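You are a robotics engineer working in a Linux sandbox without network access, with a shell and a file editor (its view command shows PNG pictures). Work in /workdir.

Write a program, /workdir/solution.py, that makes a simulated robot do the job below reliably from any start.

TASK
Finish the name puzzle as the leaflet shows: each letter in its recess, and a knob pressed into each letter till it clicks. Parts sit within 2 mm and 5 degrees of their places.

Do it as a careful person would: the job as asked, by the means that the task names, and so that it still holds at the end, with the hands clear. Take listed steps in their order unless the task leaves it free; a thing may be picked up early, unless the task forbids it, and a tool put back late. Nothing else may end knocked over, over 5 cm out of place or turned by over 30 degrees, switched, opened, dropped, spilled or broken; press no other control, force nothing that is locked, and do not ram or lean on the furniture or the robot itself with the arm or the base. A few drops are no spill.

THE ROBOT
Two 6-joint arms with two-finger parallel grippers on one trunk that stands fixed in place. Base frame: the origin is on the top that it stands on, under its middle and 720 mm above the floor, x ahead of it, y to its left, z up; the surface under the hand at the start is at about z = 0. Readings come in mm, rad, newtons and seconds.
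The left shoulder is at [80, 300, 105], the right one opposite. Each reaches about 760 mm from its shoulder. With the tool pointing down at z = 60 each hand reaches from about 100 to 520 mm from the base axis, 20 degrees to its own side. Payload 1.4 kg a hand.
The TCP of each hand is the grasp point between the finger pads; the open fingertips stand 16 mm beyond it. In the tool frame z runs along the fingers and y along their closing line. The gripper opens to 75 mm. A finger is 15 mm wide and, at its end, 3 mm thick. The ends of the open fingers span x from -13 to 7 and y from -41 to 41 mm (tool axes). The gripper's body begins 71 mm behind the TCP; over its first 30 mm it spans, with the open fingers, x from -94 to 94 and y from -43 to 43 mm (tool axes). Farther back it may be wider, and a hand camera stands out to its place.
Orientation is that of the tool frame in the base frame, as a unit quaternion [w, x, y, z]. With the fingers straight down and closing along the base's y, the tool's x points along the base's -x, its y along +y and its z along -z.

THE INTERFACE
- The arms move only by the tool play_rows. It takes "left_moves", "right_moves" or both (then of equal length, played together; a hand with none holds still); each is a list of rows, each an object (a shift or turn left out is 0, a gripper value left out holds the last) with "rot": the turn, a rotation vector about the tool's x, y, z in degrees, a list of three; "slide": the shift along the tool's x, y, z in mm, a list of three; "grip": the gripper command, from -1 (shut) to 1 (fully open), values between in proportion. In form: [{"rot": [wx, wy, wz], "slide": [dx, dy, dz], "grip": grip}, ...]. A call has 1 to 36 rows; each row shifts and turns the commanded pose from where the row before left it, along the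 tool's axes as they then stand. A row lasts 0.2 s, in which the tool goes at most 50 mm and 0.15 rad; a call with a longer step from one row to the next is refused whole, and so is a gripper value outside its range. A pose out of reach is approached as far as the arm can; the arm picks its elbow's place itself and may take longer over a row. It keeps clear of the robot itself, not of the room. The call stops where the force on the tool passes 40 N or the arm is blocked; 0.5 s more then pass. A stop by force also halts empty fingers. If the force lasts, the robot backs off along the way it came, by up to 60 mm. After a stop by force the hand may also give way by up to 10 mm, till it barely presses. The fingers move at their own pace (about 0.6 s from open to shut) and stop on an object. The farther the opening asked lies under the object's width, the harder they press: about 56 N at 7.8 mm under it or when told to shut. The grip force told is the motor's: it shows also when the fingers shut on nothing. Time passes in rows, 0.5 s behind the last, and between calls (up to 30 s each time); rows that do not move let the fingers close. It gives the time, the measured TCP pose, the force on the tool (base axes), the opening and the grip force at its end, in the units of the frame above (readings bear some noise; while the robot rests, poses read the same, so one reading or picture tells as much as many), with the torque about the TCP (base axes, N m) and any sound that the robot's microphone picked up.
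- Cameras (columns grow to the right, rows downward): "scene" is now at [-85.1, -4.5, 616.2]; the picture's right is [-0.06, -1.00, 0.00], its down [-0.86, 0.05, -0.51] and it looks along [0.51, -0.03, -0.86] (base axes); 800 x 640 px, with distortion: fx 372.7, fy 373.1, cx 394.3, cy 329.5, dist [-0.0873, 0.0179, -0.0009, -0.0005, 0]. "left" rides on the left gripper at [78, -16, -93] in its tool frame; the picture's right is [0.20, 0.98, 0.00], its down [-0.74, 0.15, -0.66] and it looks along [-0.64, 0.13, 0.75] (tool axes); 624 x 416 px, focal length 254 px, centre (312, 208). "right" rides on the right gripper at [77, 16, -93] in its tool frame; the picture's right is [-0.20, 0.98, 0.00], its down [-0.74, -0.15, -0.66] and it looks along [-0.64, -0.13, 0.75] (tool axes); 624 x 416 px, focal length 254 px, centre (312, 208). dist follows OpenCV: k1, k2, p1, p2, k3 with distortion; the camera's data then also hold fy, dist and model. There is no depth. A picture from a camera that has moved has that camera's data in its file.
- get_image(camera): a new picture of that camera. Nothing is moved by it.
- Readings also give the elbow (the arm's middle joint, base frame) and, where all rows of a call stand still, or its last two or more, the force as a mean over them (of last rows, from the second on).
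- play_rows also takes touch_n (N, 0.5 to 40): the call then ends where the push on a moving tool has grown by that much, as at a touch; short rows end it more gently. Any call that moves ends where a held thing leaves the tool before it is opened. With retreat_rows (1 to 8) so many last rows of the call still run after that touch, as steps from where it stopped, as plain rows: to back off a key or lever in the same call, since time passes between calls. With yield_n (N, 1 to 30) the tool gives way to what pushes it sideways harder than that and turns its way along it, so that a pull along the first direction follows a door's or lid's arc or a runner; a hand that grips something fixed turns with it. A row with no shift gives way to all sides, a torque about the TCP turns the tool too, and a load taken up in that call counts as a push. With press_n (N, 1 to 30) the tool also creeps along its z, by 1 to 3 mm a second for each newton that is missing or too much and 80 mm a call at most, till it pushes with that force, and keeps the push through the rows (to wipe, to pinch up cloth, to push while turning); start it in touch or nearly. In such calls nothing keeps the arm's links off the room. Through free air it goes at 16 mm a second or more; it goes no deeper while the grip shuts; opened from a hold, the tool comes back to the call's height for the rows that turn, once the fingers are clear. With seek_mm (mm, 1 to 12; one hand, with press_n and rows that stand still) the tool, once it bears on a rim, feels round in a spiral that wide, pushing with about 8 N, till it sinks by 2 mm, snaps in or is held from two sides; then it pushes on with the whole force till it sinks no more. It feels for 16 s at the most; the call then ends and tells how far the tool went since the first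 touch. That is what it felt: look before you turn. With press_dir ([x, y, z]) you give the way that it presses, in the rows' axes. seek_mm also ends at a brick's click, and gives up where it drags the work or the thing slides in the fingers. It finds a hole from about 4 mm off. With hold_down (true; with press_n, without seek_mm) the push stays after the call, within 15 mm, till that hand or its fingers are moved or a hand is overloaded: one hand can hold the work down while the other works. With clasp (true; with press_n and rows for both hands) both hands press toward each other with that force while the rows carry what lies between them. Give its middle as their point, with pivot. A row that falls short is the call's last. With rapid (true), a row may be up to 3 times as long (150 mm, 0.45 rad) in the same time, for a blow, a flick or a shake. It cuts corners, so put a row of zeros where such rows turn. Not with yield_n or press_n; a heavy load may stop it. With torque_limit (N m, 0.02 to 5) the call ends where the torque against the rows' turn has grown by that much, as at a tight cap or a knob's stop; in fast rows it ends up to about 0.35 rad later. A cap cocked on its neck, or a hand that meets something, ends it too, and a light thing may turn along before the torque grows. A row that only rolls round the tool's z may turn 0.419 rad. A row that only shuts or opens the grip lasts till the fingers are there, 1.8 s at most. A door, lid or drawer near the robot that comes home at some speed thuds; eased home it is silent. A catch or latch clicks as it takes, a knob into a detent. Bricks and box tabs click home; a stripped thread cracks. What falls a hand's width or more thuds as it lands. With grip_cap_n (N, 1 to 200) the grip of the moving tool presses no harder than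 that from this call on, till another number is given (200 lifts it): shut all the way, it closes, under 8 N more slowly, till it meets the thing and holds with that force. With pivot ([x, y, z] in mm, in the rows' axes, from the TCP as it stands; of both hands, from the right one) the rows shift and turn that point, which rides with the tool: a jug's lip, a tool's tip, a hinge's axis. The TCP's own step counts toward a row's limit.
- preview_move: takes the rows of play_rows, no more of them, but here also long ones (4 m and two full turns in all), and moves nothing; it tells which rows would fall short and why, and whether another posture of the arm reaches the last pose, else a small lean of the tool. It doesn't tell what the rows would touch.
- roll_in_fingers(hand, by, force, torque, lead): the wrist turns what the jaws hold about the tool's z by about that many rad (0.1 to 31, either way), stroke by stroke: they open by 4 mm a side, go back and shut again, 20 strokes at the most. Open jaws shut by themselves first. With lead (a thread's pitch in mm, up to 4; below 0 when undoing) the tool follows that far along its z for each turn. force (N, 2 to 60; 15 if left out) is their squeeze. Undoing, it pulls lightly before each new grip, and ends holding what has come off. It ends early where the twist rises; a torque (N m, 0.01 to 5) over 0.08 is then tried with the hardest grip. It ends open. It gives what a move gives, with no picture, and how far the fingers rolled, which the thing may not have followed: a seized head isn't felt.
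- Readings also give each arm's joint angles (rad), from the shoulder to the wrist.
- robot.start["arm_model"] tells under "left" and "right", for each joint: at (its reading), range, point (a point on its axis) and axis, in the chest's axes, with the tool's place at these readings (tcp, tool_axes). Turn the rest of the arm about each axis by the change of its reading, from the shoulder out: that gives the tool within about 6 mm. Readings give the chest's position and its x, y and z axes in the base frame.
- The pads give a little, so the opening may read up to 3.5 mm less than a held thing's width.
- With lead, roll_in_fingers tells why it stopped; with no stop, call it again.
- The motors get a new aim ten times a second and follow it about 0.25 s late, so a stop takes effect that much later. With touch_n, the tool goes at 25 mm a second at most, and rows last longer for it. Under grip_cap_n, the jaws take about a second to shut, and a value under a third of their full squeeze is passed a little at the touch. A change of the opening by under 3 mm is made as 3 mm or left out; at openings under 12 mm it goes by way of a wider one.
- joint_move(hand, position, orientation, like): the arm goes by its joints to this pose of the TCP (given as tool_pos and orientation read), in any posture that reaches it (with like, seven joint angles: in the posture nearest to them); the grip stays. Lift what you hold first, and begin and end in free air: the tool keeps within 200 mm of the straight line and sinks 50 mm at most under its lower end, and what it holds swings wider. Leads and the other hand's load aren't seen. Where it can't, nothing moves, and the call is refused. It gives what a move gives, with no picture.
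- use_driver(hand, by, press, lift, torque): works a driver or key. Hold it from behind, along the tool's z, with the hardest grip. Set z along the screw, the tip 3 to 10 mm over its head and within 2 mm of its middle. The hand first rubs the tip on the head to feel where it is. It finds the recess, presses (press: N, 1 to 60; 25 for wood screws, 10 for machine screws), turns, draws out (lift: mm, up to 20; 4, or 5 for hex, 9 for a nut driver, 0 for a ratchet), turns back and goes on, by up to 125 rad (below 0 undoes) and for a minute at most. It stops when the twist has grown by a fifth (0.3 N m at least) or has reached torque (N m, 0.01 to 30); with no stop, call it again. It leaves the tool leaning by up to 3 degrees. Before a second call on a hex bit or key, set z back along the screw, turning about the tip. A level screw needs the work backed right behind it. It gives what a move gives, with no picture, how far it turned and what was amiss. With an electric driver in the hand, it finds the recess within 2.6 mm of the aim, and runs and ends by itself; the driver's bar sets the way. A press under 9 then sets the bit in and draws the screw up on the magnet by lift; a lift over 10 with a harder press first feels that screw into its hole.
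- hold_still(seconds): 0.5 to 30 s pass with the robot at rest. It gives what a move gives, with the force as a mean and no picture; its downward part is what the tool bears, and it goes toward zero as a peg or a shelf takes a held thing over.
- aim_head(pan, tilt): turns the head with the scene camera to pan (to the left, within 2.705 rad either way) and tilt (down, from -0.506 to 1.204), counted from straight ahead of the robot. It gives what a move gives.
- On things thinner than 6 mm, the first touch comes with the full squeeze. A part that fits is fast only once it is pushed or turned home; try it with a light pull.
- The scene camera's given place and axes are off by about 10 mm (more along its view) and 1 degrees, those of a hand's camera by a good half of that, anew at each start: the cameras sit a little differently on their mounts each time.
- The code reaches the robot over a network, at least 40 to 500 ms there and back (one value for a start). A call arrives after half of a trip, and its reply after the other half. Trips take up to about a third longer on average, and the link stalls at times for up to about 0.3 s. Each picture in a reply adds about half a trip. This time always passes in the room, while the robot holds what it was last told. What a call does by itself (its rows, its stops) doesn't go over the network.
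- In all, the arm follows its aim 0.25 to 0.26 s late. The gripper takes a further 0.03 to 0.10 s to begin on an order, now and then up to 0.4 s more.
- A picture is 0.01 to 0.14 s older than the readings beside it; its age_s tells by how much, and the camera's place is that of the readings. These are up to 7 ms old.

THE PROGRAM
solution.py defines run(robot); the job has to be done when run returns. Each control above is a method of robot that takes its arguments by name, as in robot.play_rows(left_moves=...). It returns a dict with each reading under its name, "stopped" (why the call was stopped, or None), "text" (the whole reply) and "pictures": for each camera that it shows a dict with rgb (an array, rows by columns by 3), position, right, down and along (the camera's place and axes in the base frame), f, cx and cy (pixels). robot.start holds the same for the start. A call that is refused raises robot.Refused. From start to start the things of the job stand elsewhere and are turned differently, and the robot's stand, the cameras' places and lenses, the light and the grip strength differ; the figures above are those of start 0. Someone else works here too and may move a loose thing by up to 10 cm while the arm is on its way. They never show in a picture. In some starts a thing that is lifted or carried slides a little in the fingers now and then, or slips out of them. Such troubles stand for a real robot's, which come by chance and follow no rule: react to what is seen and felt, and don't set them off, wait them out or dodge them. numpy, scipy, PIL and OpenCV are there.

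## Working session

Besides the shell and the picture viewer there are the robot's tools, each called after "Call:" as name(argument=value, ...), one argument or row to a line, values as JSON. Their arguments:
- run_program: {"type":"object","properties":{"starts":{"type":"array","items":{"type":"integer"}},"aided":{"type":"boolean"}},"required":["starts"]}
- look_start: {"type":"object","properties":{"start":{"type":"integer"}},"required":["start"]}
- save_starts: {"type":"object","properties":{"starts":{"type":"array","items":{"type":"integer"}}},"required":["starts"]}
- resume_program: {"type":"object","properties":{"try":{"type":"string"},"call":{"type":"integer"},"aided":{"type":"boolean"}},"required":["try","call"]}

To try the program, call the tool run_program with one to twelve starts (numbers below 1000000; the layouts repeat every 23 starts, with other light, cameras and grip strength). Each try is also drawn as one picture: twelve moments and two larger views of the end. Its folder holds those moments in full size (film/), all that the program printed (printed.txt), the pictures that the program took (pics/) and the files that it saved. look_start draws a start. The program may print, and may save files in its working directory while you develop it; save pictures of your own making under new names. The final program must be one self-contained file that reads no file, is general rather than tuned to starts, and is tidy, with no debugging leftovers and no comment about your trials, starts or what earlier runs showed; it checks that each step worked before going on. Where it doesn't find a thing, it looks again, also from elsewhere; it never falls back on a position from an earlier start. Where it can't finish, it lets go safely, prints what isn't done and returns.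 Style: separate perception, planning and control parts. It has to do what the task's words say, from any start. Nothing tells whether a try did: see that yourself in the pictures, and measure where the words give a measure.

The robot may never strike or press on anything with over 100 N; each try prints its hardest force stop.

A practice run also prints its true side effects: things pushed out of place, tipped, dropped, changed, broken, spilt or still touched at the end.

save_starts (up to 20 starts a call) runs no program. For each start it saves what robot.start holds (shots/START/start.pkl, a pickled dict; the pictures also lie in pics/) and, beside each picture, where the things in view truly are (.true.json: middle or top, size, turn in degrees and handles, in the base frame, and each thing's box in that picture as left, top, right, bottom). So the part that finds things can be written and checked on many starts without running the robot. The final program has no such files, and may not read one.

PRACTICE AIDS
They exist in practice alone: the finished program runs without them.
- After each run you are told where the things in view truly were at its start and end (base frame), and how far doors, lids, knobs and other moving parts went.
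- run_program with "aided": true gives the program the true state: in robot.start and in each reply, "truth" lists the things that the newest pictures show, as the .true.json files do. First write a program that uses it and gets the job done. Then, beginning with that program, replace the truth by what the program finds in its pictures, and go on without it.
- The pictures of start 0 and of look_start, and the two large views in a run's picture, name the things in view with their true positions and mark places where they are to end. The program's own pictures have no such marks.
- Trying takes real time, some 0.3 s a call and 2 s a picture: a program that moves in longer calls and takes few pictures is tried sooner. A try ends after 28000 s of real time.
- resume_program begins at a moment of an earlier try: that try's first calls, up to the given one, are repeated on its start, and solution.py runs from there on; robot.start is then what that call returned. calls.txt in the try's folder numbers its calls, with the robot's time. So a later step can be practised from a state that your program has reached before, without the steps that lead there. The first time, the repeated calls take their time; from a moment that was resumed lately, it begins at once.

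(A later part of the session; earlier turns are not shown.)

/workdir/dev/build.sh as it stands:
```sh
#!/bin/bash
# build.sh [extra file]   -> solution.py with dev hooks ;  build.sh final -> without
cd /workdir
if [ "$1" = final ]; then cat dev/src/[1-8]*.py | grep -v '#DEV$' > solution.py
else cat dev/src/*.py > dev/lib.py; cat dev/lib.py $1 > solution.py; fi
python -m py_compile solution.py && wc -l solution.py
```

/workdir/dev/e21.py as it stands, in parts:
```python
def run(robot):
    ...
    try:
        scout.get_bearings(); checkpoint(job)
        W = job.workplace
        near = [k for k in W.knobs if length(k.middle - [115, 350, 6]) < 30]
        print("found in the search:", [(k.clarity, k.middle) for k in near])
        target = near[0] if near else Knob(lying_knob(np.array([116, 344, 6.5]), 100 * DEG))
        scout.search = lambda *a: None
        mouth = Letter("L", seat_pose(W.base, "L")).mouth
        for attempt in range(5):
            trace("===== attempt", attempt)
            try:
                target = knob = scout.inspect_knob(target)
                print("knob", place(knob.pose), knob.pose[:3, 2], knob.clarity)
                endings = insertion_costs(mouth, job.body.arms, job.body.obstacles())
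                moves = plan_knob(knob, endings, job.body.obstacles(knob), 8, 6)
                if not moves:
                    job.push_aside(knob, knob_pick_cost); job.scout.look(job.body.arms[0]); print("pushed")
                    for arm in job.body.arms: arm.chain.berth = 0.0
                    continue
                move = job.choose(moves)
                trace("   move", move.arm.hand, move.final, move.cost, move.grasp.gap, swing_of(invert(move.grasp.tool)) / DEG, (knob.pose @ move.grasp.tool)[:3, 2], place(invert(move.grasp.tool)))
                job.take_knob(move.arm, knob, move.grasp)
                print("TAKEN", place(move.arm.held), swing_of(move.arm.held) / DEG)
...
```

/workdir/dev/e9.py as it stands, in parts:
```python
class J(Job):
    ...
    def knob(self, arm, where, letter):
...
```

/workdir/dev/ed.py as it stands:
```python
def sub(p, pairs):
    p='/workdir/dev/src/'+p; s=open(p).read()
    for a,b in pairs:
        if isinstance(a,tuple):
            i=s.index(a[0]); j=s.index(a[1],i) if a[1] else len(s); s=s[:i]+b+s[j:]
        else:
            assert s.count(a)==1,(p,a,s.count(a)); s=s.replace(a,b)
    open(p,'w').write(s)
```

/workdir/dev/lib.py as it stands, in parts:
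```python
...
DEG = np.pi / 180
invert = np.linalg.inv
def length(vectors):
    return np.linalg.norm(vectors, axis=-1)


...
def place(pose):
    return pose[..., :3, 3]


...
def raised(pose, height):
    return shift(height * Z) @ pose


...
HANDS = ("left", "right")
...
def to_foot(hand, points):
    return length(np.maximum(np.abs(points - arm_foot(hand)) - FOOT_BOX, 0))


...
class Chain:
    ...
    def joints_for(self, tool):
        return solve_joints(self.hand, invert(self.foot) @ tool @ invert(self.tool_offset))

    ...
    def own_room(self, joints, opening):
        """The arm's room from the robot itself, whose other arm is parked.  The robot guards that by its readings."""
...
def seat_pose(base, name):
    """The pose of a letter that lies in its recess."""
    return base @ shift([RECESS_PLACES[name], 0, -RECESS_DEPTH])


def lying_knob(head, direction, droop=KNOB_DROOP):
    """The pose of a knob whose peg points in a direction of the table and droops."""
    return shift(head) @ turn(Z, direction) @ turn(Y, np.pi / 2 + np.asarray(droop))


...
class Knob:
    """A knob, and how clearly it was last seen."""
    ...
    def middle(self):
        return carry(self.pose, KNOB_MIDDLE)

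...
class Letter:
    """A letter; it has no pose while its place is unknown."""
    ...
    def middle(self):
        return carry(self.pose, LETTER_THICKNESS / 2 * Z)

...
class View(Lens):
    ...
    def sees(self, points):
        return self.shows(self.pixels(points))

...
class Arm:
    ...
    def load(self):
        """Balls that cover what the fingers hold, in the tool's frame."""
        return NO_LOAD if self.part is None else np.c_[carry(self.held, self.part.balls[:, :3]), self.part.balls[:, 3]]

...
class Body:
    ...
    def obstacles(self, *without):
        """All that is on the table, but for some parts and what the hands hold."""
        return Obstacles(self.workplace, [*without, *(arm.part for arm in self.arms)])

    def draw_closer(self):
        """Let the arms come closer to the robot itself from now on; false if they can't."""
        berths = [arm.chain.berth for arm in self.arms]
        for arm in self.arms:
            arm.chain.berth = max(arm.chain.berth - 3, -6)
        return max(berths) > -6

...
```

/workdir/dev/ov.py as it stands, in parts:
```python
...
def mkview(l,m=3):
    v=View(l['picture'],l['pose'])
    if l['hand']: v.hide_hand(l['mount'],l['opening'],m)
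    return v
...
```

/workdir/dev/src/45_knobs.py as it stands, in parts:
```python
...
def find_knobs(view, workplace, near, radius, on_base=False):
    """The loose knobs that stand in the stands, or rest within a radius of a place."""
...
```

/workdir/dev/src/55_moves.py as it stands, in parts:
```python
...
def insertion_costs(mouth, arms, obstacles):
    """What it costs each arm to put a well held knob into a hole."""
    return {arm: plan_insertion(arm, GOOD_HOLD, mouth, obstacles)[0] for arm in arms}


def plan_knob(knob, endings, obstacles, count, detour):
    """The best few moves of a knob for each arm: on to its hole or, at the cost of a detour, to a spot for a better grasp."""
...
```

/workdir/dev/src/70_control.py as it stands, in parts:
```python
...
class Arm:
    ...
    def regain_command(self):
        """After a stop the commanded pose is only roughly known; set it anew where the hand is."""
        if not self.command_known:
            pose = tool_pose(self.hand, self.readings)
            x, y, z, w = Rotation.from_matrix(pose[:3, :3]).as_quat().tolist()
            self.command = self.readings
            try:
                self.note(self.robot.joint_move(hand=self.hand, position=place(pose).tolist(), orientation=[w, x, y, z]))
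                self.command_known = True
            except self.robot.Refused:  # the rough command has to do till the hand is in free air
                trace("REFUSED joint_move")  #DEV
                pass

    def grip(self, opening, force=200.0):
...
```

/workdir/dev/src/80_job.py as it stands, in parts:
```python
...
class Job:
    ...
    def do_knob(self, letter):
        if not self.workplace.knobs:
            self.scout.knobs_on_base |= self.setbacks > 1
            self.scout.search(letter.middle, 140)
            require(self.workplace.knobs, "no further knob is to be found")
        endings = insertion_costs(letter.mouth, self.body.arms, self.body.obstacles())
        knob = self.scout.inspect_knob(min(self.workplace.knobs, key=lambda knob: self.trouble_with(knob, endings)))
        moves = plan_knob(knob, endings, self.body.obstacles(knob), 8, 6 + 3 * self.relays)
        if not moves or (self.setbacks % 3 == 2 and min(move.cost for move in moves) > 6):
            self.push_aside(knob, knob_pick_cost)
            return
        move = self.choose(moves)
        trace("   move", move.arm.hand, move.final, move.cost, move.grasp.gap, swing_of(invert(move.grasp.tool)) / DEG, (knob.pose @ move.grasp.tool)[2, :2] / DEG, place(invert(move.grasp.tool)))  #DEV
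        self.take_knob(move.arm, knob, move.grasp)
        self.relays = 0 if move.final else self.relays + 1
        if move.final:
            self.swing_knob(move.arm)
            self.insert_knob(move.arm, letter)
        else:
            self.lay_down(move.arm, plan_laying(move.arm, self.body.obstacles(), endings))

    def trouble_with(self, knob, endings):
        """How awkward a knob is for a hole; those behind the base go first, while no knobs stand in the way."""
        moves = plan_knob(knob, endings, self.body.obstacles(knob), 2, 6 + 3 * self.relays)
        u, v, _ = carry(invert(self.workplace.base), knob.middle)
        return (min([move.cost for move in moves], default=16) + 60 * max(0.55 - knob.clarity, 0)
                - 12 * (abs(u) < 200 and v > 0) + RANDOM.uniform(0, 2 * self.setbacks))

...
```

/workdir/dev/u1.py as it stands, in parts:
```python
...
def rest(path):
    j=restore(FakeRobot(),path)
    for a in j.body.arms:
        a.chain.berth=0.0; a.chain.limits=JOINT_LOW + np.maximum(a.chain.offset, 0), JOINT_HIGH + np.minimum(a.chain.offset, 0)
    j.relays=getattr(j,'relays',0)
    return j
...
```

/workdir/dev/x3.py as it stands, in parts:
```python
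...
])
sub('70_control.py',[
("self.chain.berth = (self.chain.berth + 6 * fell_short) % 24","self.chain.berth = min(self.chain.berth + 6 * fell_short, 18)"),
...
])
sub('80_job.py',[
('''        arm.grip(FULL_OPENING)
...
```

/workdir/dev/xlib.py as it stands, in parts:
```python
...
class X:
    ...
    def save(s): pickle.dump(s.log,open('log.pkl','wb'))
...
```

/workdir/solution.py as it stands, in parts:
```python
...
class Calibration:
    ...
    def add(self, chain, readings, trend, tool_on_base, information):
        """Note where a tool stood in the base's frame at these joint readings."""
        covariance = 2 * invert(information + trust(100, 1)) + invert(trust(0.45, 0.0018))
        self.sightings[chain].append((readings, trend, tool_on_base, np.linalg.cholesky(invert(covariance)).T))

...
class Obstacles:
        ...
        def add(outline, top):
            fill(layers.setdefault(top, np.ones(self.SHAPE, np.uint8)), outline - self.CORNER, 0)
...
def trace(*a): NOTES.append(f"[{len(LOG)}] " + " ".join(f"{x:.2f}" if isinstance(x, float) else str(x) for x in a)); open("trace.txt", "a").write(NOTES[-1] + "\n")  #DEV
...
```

```bash
cd /workdir; for s in 75 29; do echo "== $s"; grep -a -A400 "attempt 0" runs/031_start$s/trace.txt | grep -a -v -E "^  |Traceback|stands" | cut -c1-190 | head -90; done
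```

```text
== 75
[13] ===== attempt 0
[14]    knob 0.58 [117.24 350.72   5.65] [-0.17  0.98 -0.12] 0
[14]    push left 9.00 0.00 [118.29 323.15   6.64] [118.29 330.15   6.64] [132.29 354.4    6.64] [-0.65 -0.26 -0.72] [-0.17  0.97 -0.19]
[15]       again 0.69 86 0.74
[15]    hover [-0.13 -0.6   1.39 -0.14  0.35 -0.  ]
[15]       lower -3.00 [  1.48   1.25 -27.11] -0.10 [-0.5  -0.12  0.33]
[15]       lower -0.67 [  2.67   1.24 -26.44] 0.20 [-0.94 -0.05 -0.18]
[15]       lower 0.86 [  2.07   0.78 -24.97] 0.60 [-0.89 -0.13 -0.13]
[15]       lower 2.13 [  1.59   0.33 -23.24] 1.20 [-0.75  0.18 -0.16]
[15]       lower 0.00 [  0.91   0.73 -19.25] 1.40 [-0.29  0.01 -0.37]
[15]       lower 0.00 [ -0.33   0.37 -16.9 ] 1.90 [-0.35  0.24 -0.12]
[15]       lower 0.00 [ -0.84  -0.04 -15.16] 1.90 [-0.18  0.2  -0.06]
[15]       lower 0.00 [  0.87   0.24 -13.46] 0.00 [-0.29  0.04 -0.22]
[15]       lower 0.00 [  0.31   0.47 -12.93] 0.40 [-0.02 -0.02  0.3 ]
[15]       lower 0.00 [  0.03   0.43 -12.27] 0.60 [-0.09 -0.1   0.4 ]
[15]       lower 0.00 [  0.17   0.37 -11.66] 0.30 [0.08 0.01 0.22]
[15]       lower 0.00 [ -0.34  -0.05 -11.04] 1.30 [0.23 0.12 0.34]
[15]       lower 0.00 [-0.95  0.03 -9.75] 1.20 [ 0.14  0.04 -0.18]
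[15]       lower 0.00 [ 0.01  0.15 -7.53] 1.10 [ 0.18  0.15 -0.22]
[15]       lower 0.00 [-0.94  0.04 -5.23] 2.60 [ 0.24  0.15 -0.24]
[15]       lower 2.80 [-0.83  0.02 -5.03] 4.90 [ 0.17 -0.17 -0.28]
[15]       lower 5.61 [-0.98  0.44 -4.85] 10.00 [ 0.15 -0.14 -0.26]
[15]    touch 0.25 5.00
[15]       guide [-0.78  0.23  0.29] [ 0.23  0.45 -0.27]
[15]       guide [-0.73  2.4   0.28] [ 0.18  0.14 -0.31]
[15]       guide [-0.32  3.17  0.57] [ 0.21  0.57 -0.24]
[15]       guide [ 1.79 -0.95  0.42] [-0.08  0.2   0.2 ]
[15]       guide [3.   1.46 0.34] [-0.84  0.06  0.2 ]
[15]       guide [ 2.96 -0.23  0.52] [-0.75 -0.39  0.15]
[15]       guide [-0.61 -0.31  0.32] [-0.23 -0.13  0.32]
[15]       guide [-1.12  0.18  0.29] [ 0.11 -0.13  0.06]
[15]       guide [-0.7   0.27  0.46] [ 0.36 -0.09  0.02]
[15]       guide [-0.1   0.25  0.55] [ 0.25  0.22 -0.06]
[15]       guide [-0.26  0.1   0.68] [0.22 0.4  0.01]
[15]       guide [-1.88 -0.37  0.67] [ 0.44 -0.38 -0.22]
[15]       guide [-0.67 -0.25  0.72] [ 0.54  0.07 -0.04]
[15]       guide [-0.68  0.4   0.81] [-0.01 -0.05  0.07]
[15]       guide [-0.55 -0.41  0.45] [-0.04 -0.11  0.11]
[16] ===== attempt 1
[17]    knob 0.65 [113.16 365.61   5.65] [-0.43  0.9  -0.12] 0
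[17]    push left 9.00 0.00 [125.85 341.04   4.26] [122.35 347.11   4.26] [122.35 427.11   4.26] [-0.46 -0.26 -0.85] [-0.5   0.87  0.  ]
[18]       again 0.71 88 0.76
[18]    hover [ 0.12 -0.27  0.33  0.43 -0.45  0.  ]
[18]       lower -3.00 [  1.51   0.27 -28.37] 0.20 [0.02 0.56 0.21]
[18]       lower -0.08 [  2.18   0.56 -28.29] 1.30 [-0.1   0.41 -0.02]
[18]       lower 0.00 [  1.81   1.19 -26.43] 1.10 [-0.32 -0.07 -0.68]
[18]       lower 0.00 [  0.05   0.84 -23.57] 0.80 [-0.34  0.1  -0.48]
[18]       lower 0.00 [ -0.39   0.33 -21.46] 1.10 [-0.21  0.15 -0.29]
[18]       lower 0.00 [  0.37   0.56 -18.37] 0.80 [-0.21  0.19 -0.23]
[18]       lower 0.00 [ -0.96   0.28 -15.39] 0.40 [-0.16  0.1   0.12]
[18]       lower 0.00 [  0.31   0.64 -13.69] 1.30 [-0.16  0.17  0.11]
[18]       lower 0.50 [  0.21   0.33 -13.38] 1.30 [-0.16  0.23  0.07]
[18]       lower 0.00 [ -0.19  -0.1  -12.76] 1.90 [-0.03  0.22  0.17]
[18]       lower 0.00 [ -0.02   0.29 -10.54] 1.10 [ 0.12 -0.14 -0.14]
[18]       lower 0.86 [  0.08   0.01 -10.17] 1.70 [-0.02  0.15  0.06]
[18]       lower 1.96 [-0.13  0.21 -9.87] 2.10 [0.03 0.17 0.05]
[18]       lower 0.00 [-0.66 -0.3  -7.96] 1.50 [0.15 0.2  0.05]
[18]       lower 0.00 [-0.08  0.28 -5.45] 5.10 [ 0.23 -0.08 -0.13]
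[18]       lower 2.90 [-0.14  0.37 -5.36] 7.00 [ 0.23 -0.13 -0.19]
[18]       lower 5.73 [-0.04 -0.12 -5.18] 12.10 [-0.33 -0.09  0.13]
[18]    touch 0.57 5.00
[18]       guide [0.19 0.54 0.58] [-0.31 -0.77  0.12]
[18]       guide [-0.54  2.22  0.81] [-0.16  0.2   0.07]
[18]       guide [-0.45  0.89  0.28] [-0.04  0.4   0.26]
[18]       guide [-0.42 -0.13  0.56] [ 0.06  0.24 -0.24]
[18]       guide [ 0.45 -1.31  0.66] [ 0.34 -0.03 -0.27]
[18]       guide [1.36 0.29 0.85] [ 0.2  -0.04  0.15]
[18]       guide [1.37 1.68 0.75] [0.01 0.25 0.29]
[18]       guide [0.38 1.37 0.47] [-0.52  0.14  0.04]
[18]       guide [-1.12 -0.45  0.1 ] [-0.03 -0.28 -0.2 ]
[18]       guide [ 0.13 -1.07  0.28] [ 0.02 -0.42 -0.25]
[18]       guide [-0.32 -0.13  0.23] [ 0.19  0.08 -0.05]
[18]       guide [ 0.4  -0.39  0.06] [ 0.44  0.21 -0.11]
[18]       guide [-1.56  0.78  0.34] [ 0.06 -0.04 -0.14]
[18]       guide [-0.71  1.15  0.56] [-0.04 -0.06  0.07]
[18]       guide [-0.55  0.47  0.57] [ 0.1  -0.1   0.18]
[18]       guide [-0.12 -1.31  0.5 ] [ 0.23  0.15 -0.04]
[18]       guide [0.3  0.6  0.77] [ 0.25  0.11 -0.04]
[18]       guide [-1.9  -1.36  0.32] [ 0.65  0.19 -0.12]
[18]       guide [-1.42  0.04  0.34] [ 0.24 -0.34  0.11]
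[18]       guide [ 0.35 -0.4   0.29] [ 0.22 -0.16  0.12]
[18]       guide [0.   0.25 0.33] [ 0.31 -0.21  0.11]
[18]       guide [-0.39 -0.81 -0.44] [-0.29  0.3  -0.23]
[18]       guide [-0.7   0.38 -0.63] [-0.15 -0.04 -0.16]
[18]       guide [ 1.24  0.92 -0.35] [-0.31  0.11  0.23]
[18]       guide [-0.14  0.47 -0.34] [-0.26 -0.02 -0.29]
[18]       guide [-0.57 -0.09 -0.73] [-0.09 -0.03  0.1 ]
[18]       guide [ 0.07  0.73 -0.48] [-0.36 -0.01  0.14]
[18]       guide [ 0.71  0.66 -0.1 ] [-0.29  0.3  -0.31]
[18]       guide [-0.23  0.55 -0.38] [-0.22  0.29  0.05]
== 29
[14] ===== attempt 0
[15]    knob 0.55 [118.94 350.94   5.65] [-0.18  0.98 -0.12] 0
[15]    push left 9.00 0.00 [120.01 323.38   6.64] [120.01 330.38   6.64] [134.01 354.63   6.64] [-0.65 -0.26 -0.72] [-0.17  0.97 -0.19]
[16]       again 0.72 85 0.80
[16]    hover [-0.    0.1   0.55  0.35 -0.2   0.  ]
[16]       lower -3.00 [  0.32  -0.81 -26.02] -0.20 [-0.44  0.13  0.09]
[16]       lower -0.64 [  1.63   1.72 -25.38] 0.70 [-1.15  0.2  -0.19]
[16]       lower 1.34 [  3.67   1.64 -24.36] 1.50 [-1.46  0.04 -0.38]
[16]       lower 0.00 [  2.33   1.32 -22.66] 0.40 [-0.9   0.17 -0.27]
[16]       lower 0.00 [  0.65   0.43 -19.86] 0.60 [-0.42  0.19 -0.17]
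[16]       lower 0.00 [ -0.61  -0.06 -17.28] 1.70 [ 0.18  0.33 -0.07]
[16]       lower 0.00 [ -0.23   0.08 -15.91] 0.60 [0.09 0.4  0.  ]
[16]       lower 0.00 [  0.61  -0.06 -14.52] 0.10 [0.03 0.4  0.18]
[16]       lower 0.00 [  0.21   0.45 -13.84] 0.80 [0.   0.37 0.13]
[16]       lower 0.00 [ -0.21   0.08 -12.06] 1.50 [ 0.21  0.05 -0.04]
[16]       lower 0.00 [  0.14  -0.26 -11.55] 0.90 [ 0.21 -0.03  0.01]
[16]       lower 0.00 [ -0.62  -0.25 -10.73] 0.90 [ 0.38  0.04 -0.06]
[16]       lower 0.49 [  0.47   0.07 -10.09] 0.60 [-0.27  0.15  0.09]
[16]       lower 0.00 [-0.69 -0.48 -7.67] 0.60 [-0.18  0.02  0.19]
[16]       lower 0.00 [-0.38 -0.15 -5.67] 4.60 [-0.04  0.12  0.17]
[16]       lower 2.83 [-0.39 -0.3  -5.5 ] 5.40 [-0.15  0.02  0.07]
[16]       lower 5.70 [-0.4  -0.42 -5.37] 7.20 [-0.05 -0.04  0.13]
[16]       lower 8.53 [-0.37 -0.25 -5.2 ] 11.20 [-0.18 -0.11  0.19]
[16]    touch 0.78 5.00
[16]       guide [0.32 0.1  0.57] [-0.24 -0.51  0.22]
[16]       guide [0.31 1.93 0.44] [-0.13  0.49  0.18]
[16]       guide [0.68 3.26 0.67] [0.07 0.87 0.01]
[16]       guide [1.59 0.98 0.13] [-0.17  0.3  -0.18]
[16]       guide [ 2.77 -0.35  0.35] [-0.47 -0.39 -0.26]
[16]       guide [-0.5   0.57  0.63] [-0.02 -0.29 -0.04]
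[16]       guide [-1.57 -0.58  0.41] [ 0.44 -0.45 -0.16]
[16]       guide [-1.36 -0.27  0.74] [ 0.61 -0.53 -0.21]
[16]       guide [-1.54  0.53  0.78] [0.48 0.02 0.01]
[16]       guide [-0.47  1.28  0.62] [0.2  0.21 0.08]
[16]       guide [-1.32 -0.74  0.74] [0.09 0.03 0.12]
[16]       guide [-0.4  -1.94  0.81] [ 0.18 -0.05 -0.03]
[16]       guide [-1.33  0.03  0.33] [ 0.39 -0.17 -0.1 ]
[16]       guide [0.35 0.2  0.65] [ 0.36 -0.16 -0.1 ]
[16]       guide [ 0.27 -0.32  0.19] [ 0.03 -0.3  -0.11]
[17] ===== attempt 1
[18]    knob 0.65 [115.4  365.18   5.65] [-0.35  0.93 -0.12] 0
[18]    push left 9.00 0.00 [127.87 340.56   4.26] [124.37 346.62   4.26] [124.37 426.62   4.26] [-0.46 -0.26 -0.85] [-0.5   0.87  0.  ]
[19]       again 0.67 87 0.77
[19]    hover [ 0.08 -0.06 -0.23 -0.21 -0.5  -0.  ]
[19]       lower -3.00 [  0.4   -0.97 -27.52] -0.50 [-0.11 -0.01 -0.53]
[19]       lower -0.90 [  3.24   0.26 -26.63] -0.20 [-0.63 -0.06 -0.51]
[19]       lower 0.38 [  1.88  -0.08 -25.02] 0.10 [-0.34  0.01 -0.68]
[19]       lower 0.00 [ -0.48   0.15 -22.45] 2.00 [ 0.39  0.06 -0.26]
[19]       lower 0.00 [ -0.73   0.85 -18.45] 0.50 [-0.18  0.09 -0.21]
[19]       lower 0.00 [  0.02   0.46 -16.36] 0.90 [-0.15  0.18 -0.08]
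[19]       lower 0.00 [ -0.36   0.05 -14.86] 1.70 [-0.16  0.12 -0.17]
[19]       lower 0.00 [ -0.09   0.8  -13.56] 1.20 [-0.16 -0.05 -0.32]
[19]       lower 0.31 [  0.5    0.4  -13.07] 1.10 [-0.21  0.09 -0.08]
[19]       lower 0.69 [  0.13   0.17 -12.65] 1.40 [0.03 0.22 0.01]
[19]       lower 0.00 [  0.65   0.28 -11.88] 0.50 [-0.13  0.2   0.04]
[19]       lower 0.00 [  0.07   0.38 -10.78] 0.90 [-0.14  0.14  0.04]
[19]       lower 0.00 [-0.64  0.61 -9.54] 0.80 [ 0.22 -0.01  0.09]
[19]       lower 0.00 [-0.74 -0.19 -7.66] 1.00 [0.15 0.2  0.29]
[19]       lower 0.00 [-0.    0.11 -5.36] 1.90 [0.28 0.24 0.29]
[19]       lower 2.65 [-0.18  0.03 -5.01] 6.50 [0.06 0.2  0.2 ]
[19]       lower 5.19 [-0.25  0.24 -4.54] 12.50 [-0.05  0.12  0.26]
[19]    touch 0.01 5.00
[19]       guide [-0.21  0.28  0.67] [-0.1  -0.27  0.69]
[19]       guide [-1.4   1.5   0.43] [0.16 0.29 0.11]
[19]       guide [-2.57  3.46  0.49] [-0.    0.81  0.06]
[19]       guide [-3.48  3.83  0.11] [ 0.11  1.73 -0.28]
[19]       guide [ 0.16 -3.63 -0.32] [ 0.41 -0.54  0.02]
[19]       guide [ 2.13 -0.23 -0.19] [ 0.14 -0.78 -0.1 ]
[19]       guide [2.92 0.98 0.35] [-0.34 -0.36 -0.11]
[19]       guide [3.08 2.64 0.42] [-0.73  0.08 -0.  ]
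[19]       guide [2.91 2.69 0.35] [-0.64  0.58  0.14]
[19]       guide [ 0.87 -1.76  0.01] [-0.37 -0.34 -0.02]
[19]       guide [-0.78 -1.44  0.15] [-0.37 -0.46 -0.09]
[19]       guide [-0.33 -0.11  0.33] [-0.1   0.19  0.18]
[19]       guide [-0.84 -0.2   0.2 ] [ 0.04 -0.03 -0.15]
[19]       guide [-2.16  1.06 -0.26] [ 0.35 -0.19 -0.23]
[19]       guide [-1.12 -0.41 -0.2 ] [ 0.51 -0.16 -0.33]
[19]       guide [-0.53 -0.22  0.46] [-0.04  0.15 -0.07]
[19]       guide [-0.08 -0.52  0.04] [0.14 0.19 0.22]
[19]       guide [-0.37 -0.14 -0.01] [0.39 0.09 0.19]
[19]       guide [-0.07  0.93  0.73] [ 0.12 -0.22  0.04]
[19]       guide [-1.74 -0.24 -0.01] [ 0.4  -0.02 -0.34]
[19]       guide [-0.22 -0.28  0.18] [ 0.39  0.07 -0.28]
[19]       guide [-1.15 -0.41  0.52] [ 0.33 -0.19  0.04]
[19]       guide [-1.87 -1.43  0.08] [0.48 0.03 0.23]
[19]       guide [ 0.3  -0.48  0.29] [0.22 0.13 0.17]
[19]       guide [-0.82 -0.15  0.62] [0.31 0.06 0.07]
[19]       guide [ 0.76 -1.05  0.29] [0.31 0.2  0.28]
[19]       guide [-0.68  0.57  0.22] [0.01 0.06 0.07]
[19]       guide [-0.36  0.39  0.36] [-0.04  0.03 -0.06]
```

```bash
cd /workdir/dev; cat > y7.py <<'E'
from u1 import *
import sys
ims=[]
for r in ('031_start75','031_start29','031_start52','031_start6'):
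    L=load(r)['views']
    for i in range(len(L)-13,len(L)):
        l=L[i]
        if not l['hand']: continue
        v=mkview(l); p=np.array([118,360,6.])
        if v.sees(p[None])[0] and length(v.eye-p)<200 or l['opening']<30:
            im=Image.fromarray(l['picture']['rgb']).resize((390,260)); ImageDraw.Draw(im).text((3,3),f"{r[9:]} {i} op {l['opening']:.0f}",fill=(255,255,255),stroke_width=1,stroke_fill=(0,0,0)); ims.append(im)
ims=ims[:24]
n=4; rows=(len(ims)+n-1)//n
S=Image.new('RGB',(390*n,260*rows))
for k,im in enumerate(ims): S.paste(im,(390*(k%n),260*(k//n)))
S.save('m1.png')
E
python y7.py
```

```text
(no output)
```

View /workdir/dev/m1.png

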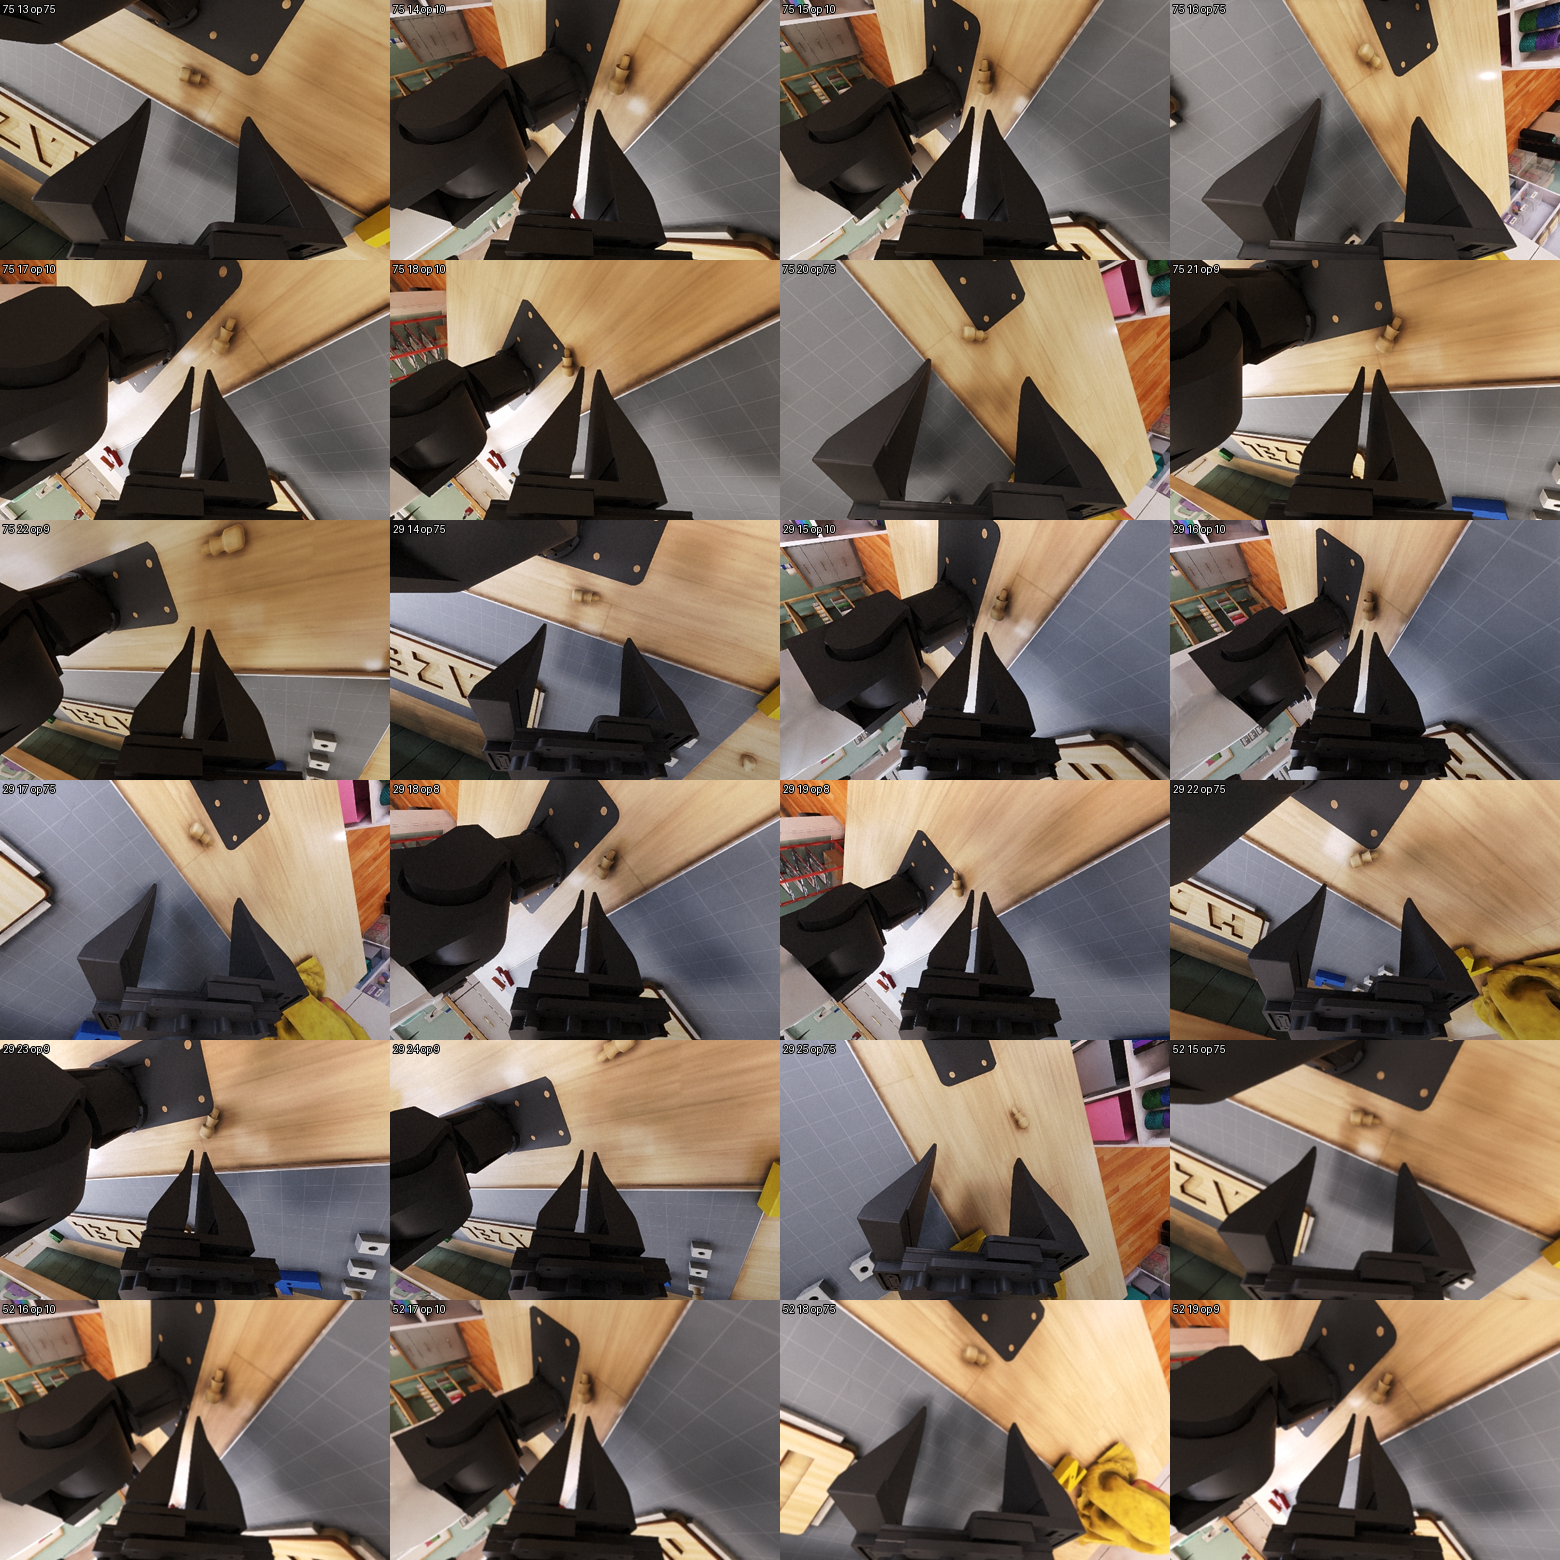

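```bash
cd /workdir; for d in runs/028_start71 runs/028_start75 runs/028_start90 runs/029_start80 runs/030_start75 runs/031_*; do echo $d $(ls -l --time-style=+%H:%M:%S $d | awk '{print $6}' | sort | sed -n '2p;$p' | tr '\n' ' '); done
cd dev; cp -r src src_bak11; cp src_bak10/55_moves.py src_bak10/80_job.py src/; cat > y5.py <<'E'
from ed import sub
sub('80_job.py', [
("""        moves = plan_knob(knob, endings, self.body.obstacles(knob), 8, 6 + 3 * self.relays)
        if not moves or""","""        moves = self.knob_moves(knob, endings)
        if not moves or"""),
("""    def trouble_with(self""","""    def knob_moves(self, knob, endings):
        \"\"\"A knob's possible moves.  One by an arm's foot is rather taken with little room than pushed, as it may skid closer.\"\"\"
        while True:
            moves = plan_knob(knob, endings, self.body.obstacles(knob), 8, 6 + 3 * self.relays)
            if moves or min(to_foot(hand, knob.middle) for hand in HANDS) > 30 or not self.body.draw_closer():
                return moves

    def trouble_with(self"""),
])
E
python y5.py; sed -i 's/moves = plan_knob(knob, endings, job.body.obstacles(knob), 8, 6)/moves = job.knob_moves(knob, endings); print("berth", job.body.arms[0].chain.berth)/; s/range(5)/range(3)/' e21.py; ./build.sh dev/e21.py; cat > y8.py <<'E'
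from u1 import *
import glob
for s,h in ((6,(119,344)),(29,(120.2,344.1)),(52,(119,344.3)),(75,(118.4,343.9))):
    j=rest(glob.glob(f'/workdir/runs/031_start{s}/ck*.pkl')[0]); W=j.workplace
    W.knobs=[k for k in W.knobs if length(k.middle-[118,350,6])>30]
    k=Knob(lying_knob(np.array([*h,6.5]),100*DEG)); W.knobs.append(k)
    e=insertion_costs(Letter("L", seat_pose(W.base, "L")).mouth,j.body.arms,j.body.obstacles())
    m=j.knob_moves(k,e); print(s,j.body.arms[0].chain.berth,len(m))
    for mv in sorted(m,key=lambda x:x.cost)[:3]:
        t=k.pose@mv.grasp.tool; q=mv.arm.chain.joints_for(np.array([t,raised(t,22.5)]))
        print('   ',round(mv.cost,1),mv.final,mv.grasp.gap,t[:3,2].round(2),t[:3,0].round(2),place(invert(mv.grasp.tool)).round(1),(mv.arm.chain.own_room(q,13+2*mv.grasp.gap)+3+mv.arm.chain.berth).round(1))
E
python y8.py
```

```text
runs/028_start71 00:00:00 05:07:00
runs/028_start75 00:00:00 04:58:43
runs/028_start90 00:00:00 05:05:51
runs/029_start80 00:00:00 08:15:52
runs/030_start75 00:00:00 09:14:03
runs/031_start29 00:00:00 10:10:43
runs/031_start52 00:00:00 10:10:23
runs/031_start6 00:00:00 10:10:32
runs/031_start75 00:00:00 10:10:24
2704 solution.py
6 -6.0 7
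    14.0 False 3.5 [-0.32 -0.25 -0.91] [ 0.02 -0.96  0.26] [-0.9 -0.  14.3] [3.2 2.3]
    14.3 False 3.5 [-0.31 -0.39 -0.87] [ 0.06 -0.92  0.39] [-1.9 -0.  14.3] [2.  2.8]
    14.7 False 3.5 [-0.51 -0.09 -0.86] [ 0.17 -0.98 -0.  ] [ 1.2 -0.  16. ] [6.  3.6]
29 -3.0 2
    15.1 False 3.5 [-0.51 -0.09 -0.86] [ 0.17 -0.98 -0.  ] [ 1.2  0.  16. ] [6.6 4.1]
    16.1 False 3.5 [-0.47 -0.21 -0.86] [-0.41  0.91 -0.  ] [ 1.2 -0.  16. ] [9.8 4.3]
52 -6.0 5
    14.0 False 3.5 [-0.32 -0.25 -0.91] [ 0.02 -0.96  0.26] [-0.9  0.  14.3] [2.1 2.2]
    14.8 False 3.5 [-0.51 -0.09 -0.86] [ 0.17 -0.98 -0.  ] [ 1.2  0.  16. ] [4.6 3. ]
    14.9 False 3.5 [-0.43 -0.11 -0.9 ] [-0.01 -0.99  0.13] [ 0.2 -0.  15.4] [3.9 2.2]
75 -6.0 5
    14.0 False 3.5 [-0.32 -0.25 -0.91] [ 0.02 -0.96  0.26] [-0.9  0.  14.3] [2.1 2.2]
    14.7 False 3.5 [-0.51 -0.09 -0.86] [ 0.17 -0.98 -0.  ] [ 1.2  0.  16. ] [4.8 3.2]
    14.8 False 3.5 [-0.43 -0.11 -0.9 ] [-0.01 -0.99  0.13] [ 0.2 -0.  15.4] [4.  2.4]
```

```bash
cd /workdir/dev; cat > y5.py <<'E'
from ed import sub
sub('70_control.py', [
("""            except self.robot.Refused:  # the rough command has to do till the hand is in free air
                trace("REFUSED joint_move")  #DEV
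                pass
""","""            except self.robot.Refused:
                pass  # the rough command has to do till the hand is in free air
"""),
])
E
python y5.py; ./build.sh final; cd /workdir; grep -n -i -E "trace|LOG\b|checkpoint|pickle|open\(|DEV|Counted|\.reply\b|start [0-9]|trial|\bD\(" solution.py; awk 'length>140{print FILENAME": "FNR": "length}' solution.py; python - <<'E'
import ast,re
src=open('/workdir/solution.py').read(); t=ast.parse(src)
names=set()
for n in ast.walk(t):
    if isinstance(n,(ast.FunctionDef,ast.ClassDef)): names.add(n.name)
for n in t.body:
    if isinstance(n,ast.Assign):
        for x in ast.walk(n.targets[0]):
            if isinstance(x,ast.Name): names.add(x.id)
    if isinstance(n,(ast.Import,ast.ImportFrom)):
        for a in n.names: names.add(a.asname or a.name)
print('unused:',[n for n in sorted(names) if len(re.findall(r'\b'+n+r'\b',src))<2])
import builtins
defined=set(dir(builtins))|names
for n in ast.walk(t):
    if isinstance(n,ast.Name) and isinstance(n.ctx,ast.Store): defined.add(n.id)
    if isinstance(n,ast.arg): defined.add(n.arg)
    if isinstance(n,ast.ExceptHandler) and n.name: defined.add(n.name)
print('undefined:',{n.id for n in ast.walk(t) if isinstance(n,ast.Name) and n.id not in defined})
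for f in ast.walk(t):
    if isinstance(f,ast.FunctionDef):
        st={n.id for n in ast.walk(f) if isinstance(n,ast.Name) and isinstance(n.ctx,ast.Store)}
        ld={n.id for n in ast.walk(f) if isinstance(n,ast.Name) and isinstance(n.ctx,ast.Load)}
        ar={a.arg for a in f.args.args}-{'self'}
        if (st|ar)-ld-{'_'}: print('unused local',f.name,(st|ar)-ld-{'_'})
print('triple blank:',[src[:m.start()].count('\n') for m in re.finditer(r'\n\n\n\n',src)])
print('section w/o blank:',[src[:m.start()].count('\n') for m in re.finditer(r'[^\n]\n# =====+\n# [A-Z]',src)])
E
tail -25 solution.py; grep -n "^# [A-Z].*" solution.py | grep -E "Geometry|Models|Perception|Planning|Control|The job"
```

```text
2598 solution.py
162:# A finger in the tool frame, with y counted outward from its pad.
769:    soft = np.log(blurred(brightness, 1.5) + 15)
775:    trials = shift(list(itertools.product(across, across, np.arange(-24, 25, 4)))) @ tool
776:    scores = np.clip((lookup(gradient, view.project(carry(trials, points))) * normals).sum(2), -0.12, 0.12).sum(1)
782:    fit = fit_pose(view, trials[scores.argmax()], measure, (5, 3, 2, 2), trust(20, 0.008))
788:    brightness = np.log(view.smooth[..., 0] + 20)
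852:    flat, seen = view.flattened(np.log(view.rgb[..., 2] + 20), guess, (240, 110))
979:    trials = []
993:            trials.append((score, shift(top - LETTER_THICKNESS * Z) @ turn(Z, angle)))
995:    for score, pose in sorted(trials, key=lambda trial: -trial[0])[:4]:
1077:    return np.log(image + 25) @ np.array([(1 / 3, 1.5, -0.75), (1 / 3, 0, 1.5), (1 / 3, -1.5, -0.75)], np.float32)
1351:                for trial in ([], [a], [b], [a, b]):
1352:                    trial = [path[first], *trial, path[last + 1]]
1353:                    if len(trial) <= last - first + 2 and all(map(is_free, trial, trial[1:])):
1354:                        path = path[:first] + trial + path[last + 2:]
unused: []
undefined: set()
triple blank: []
section w/o blank: []
            require(gone < 9 or arm.snaps > snaps, "the knob gives way in the fingers")
        self.workplace.forget(arm.part)
        letter.has_knob, letter.clicked = True, arm.snaps > snaps
        arm.let_go(6)
        arm.rise(HOVER)

    def press_knob(self, letter):
        """Press home, with the shut fingers, a knob that was left in its hole without a click."""
        plans = [(*plan_insertion(arm, AT_FINGERTIPS, letter.mouth, self.body.obstacles(letter)), arm) for arm in self.body.arms]
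        cost, goal, arm = min(plans, key=lambda plan: plan[0] + RANDOM.uniform(0, 2 * self.setbacks))
        require(np.isfinite(cost), "the knob can't be reached")
        arm.grip(0, FIRM_GRIP)
        self.body.hover(arm, goal, LOW_HOVER)
        snaps = arm.snaps
        letter.has_knob = arm.lower(raised(goal, -6), FINGER_END * Z, 1.0, 2.5, 8) > 2
        self.scout.knobs_on_base |= not letter.has_knob
        require(letter.has_knob, "no knob stands in the hole")
        arm.press(FINGER_END * Z, 7)
        letter.clicked = arm.snaps > snaps
        arm.rise(HOVER)
        require(letter.clicked, "the knob does not click")


def run(robot):
    Job(robot).run()
20:# Geometry
140:# Models: the robot
326:# Models: the puzzle and its work place
504:# Perception: pictures, and fitting a model's edges to them
750:# Perception: the fingers and the base, and the calibration that they give
908:# Perception: letters
1042:# Perception: knobs
1243:# Planning: free room and paths
1372:# Planning: viewpoints
1459:# Planning: grasps, and moves from one place to another
1769:# Control
2057:# The job: looking about
2234:# The job: handling the parts
```

```bash
cd /workdir/dev; sed -n 150,404p src/30_perception.py | grep -v '#DEV$' | grep -n -E '#|"""' | cut -c1-170; grep -v '#DEV$' src/40_parts.py | grep -n -E '#|"""' | cut -c1-170; diff src/45_knobs.py src_bak10/45_knobs.py; cat > y9.py <<'E'
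from u1 import *
for r,ck,ids,near in (('030_start75','028_start75/ck1111',(0,1,6,21),(118,350.5,5.6)),('029_start80','028_start80/ck1120',(0,1,2,3),None)):
    L=load(r)['views']; W=rest(f'/workdir/runs/{ck}.pkl').workplace
    p=np.array(near) if near else np.array([205,17,13.]); 
    for i in ids:
        v=mkview(L[i]); print(r,i,[(round(float(k.clarity),2),k.middle.round(),k.pose[:3,2].round(1)) for k in find_knobs(v,W,p,150)])
E
./build.sh >/dev/null; python y9.py; ./build.sh final
```

```text
9:        """Pixels of edge points, and the edges' normals there on their outward side."""
17:    """The image's slope across edges, at steps of half a pixel within a reach of them."""
25:    """Offsets and heights of the peaks in rows of responses that were taken by slopes()."""
35:    """Model points, and how far along its normal the picture's edge lies from each."""
43:        """Every so many of the points, in a frame around their own."""
49:    """A fitted pose; support is the share of the edge points in sight that agree with it."""
57:    """The information matrix of a pose that is known within so many mm and rad."""
62:    """A frame's information matrix, for a frame that stands at a pose relative to it."""
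70:    """Move a pose until the model's edges lie on the picture's, searching ever closer.
74:    """
98:# ======================================================================================
99:# Perception: the fingers and the base, and the calibration that they give
100:# ======================================================================================
104:    """Points on the open fingers' outlines, with the edges' directions and outward sides."""
115:    """The camera's pose on the tool, from the outlines of the open fingers."""
136:    """The base in a wide view: a bright strip with the darker board all round it."""
153:    """Tops, feet and directions of the recesses' walls that an eye sees, in the base's frame."""
166:    """Look for the dark walls of empty recesses."""
179:    """Look for the rims of the base and of empty recesses, where the light wood ends."""
186:    on_board = (np.arange(len(points)) < outer.shape[1]) & (steepness < 0.05)  # there the board shows right behind the rim
200:    """The empty base in a hand camera's view, from a guess that may be some centimetres off."""
218:    """What to apply to the scene camera's stated pose, so that it sees the base where it is."""
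225:    """Fits both arms' chains, together with the base's pose, to sightings of the base."""
235:        """Note where a tool stood in the base's frame at these joint readings."""
1:# ======================================================================================
2:# Perception: letters
3:# ======================================================================================
7:    """Edge points of a letter's top for an eye in its frame, and which of them border on something else than its sides."""
22:    """Look for the border of a letter's colour and, once close, for the edges between its top and its sides."""
38:    """A letter's pose in its recess as a view has it, by the rims; its neighbours count less, since they have some play."""
58:    """A letter seen in its top's plane, where its foot seems swept aside: 1 on it, -1 beside it."""
67:    """The best fit of a letter that lies within a radius of a place, or None."""
98:    """How far a letter's corners seem to be from their places in the recess, in units of what a view can tell."""
103:    nearer = (misses * sights).sum(1)  # a letter can lie too high, but not too low
109:    """How far from where it is thought to be a view shows the seated letter nearest to a point."""
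116:    """The pose in the tool's frame of a letter between the fingers, which may have slid; or None."""
126:    """Outlines of the heaps of cloth on the table; they have the Z's colour, but are too big for it."""
142,143c142,143
<                 found.append((clarity - least, Knob(settled(view, fit.pose, workplace), clarity)))
<     return max(found, key=lambda option: option[0])[1] if found else None
---
>                 found.append(Knob(settled(view, fit.pose, workplace), clarity))
>     return max(found, key=lambda knob: knob.clarity, default=None)
167c167
<     spots = [*knob_spots(view, workplace, near, radius)[:40 if on_base else 16], *[near] * int(view.sees(near))]
---
>     spots = knob_spots(view, workplace, near, radius)[:40 if on_base else 16]
030_start75 0 [(0.59, array([118., 350.,   6.]), array([-0.2,  1. , -0.1]))]
030_start75 1 [(0.57, array([118., 350.,   6.]), array([-0.2,  1. , -0.1]))]
030_start75 6 [(0.58, array([117., 351.,   6.]), array([-0.2,  1. , -0.1]))]
030_start75 21 [(0.57, array([118., 350.,   6.]), array([-0.1,  1. , -0.1]))]
029_start80 0 [(0.93, array([211.,  15.,  20.]), array([0., 0., 1.]))]
029_start80 1 [(0.86, array([230.,   0.,  12.]), array([ 0.8, -0.6, -0.1]))]
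029_start80 2 [(0.87, array([230.,  -1.,  12.]), array([ 0.8, -0.6, -0.1]))]
029_start80 3 []
2598 solution.py
```

```bash
cd /workdir; cp solution.py dev/final_a.py; cp -r dev/src dev/src_bak12
```

```text
(no output)
```

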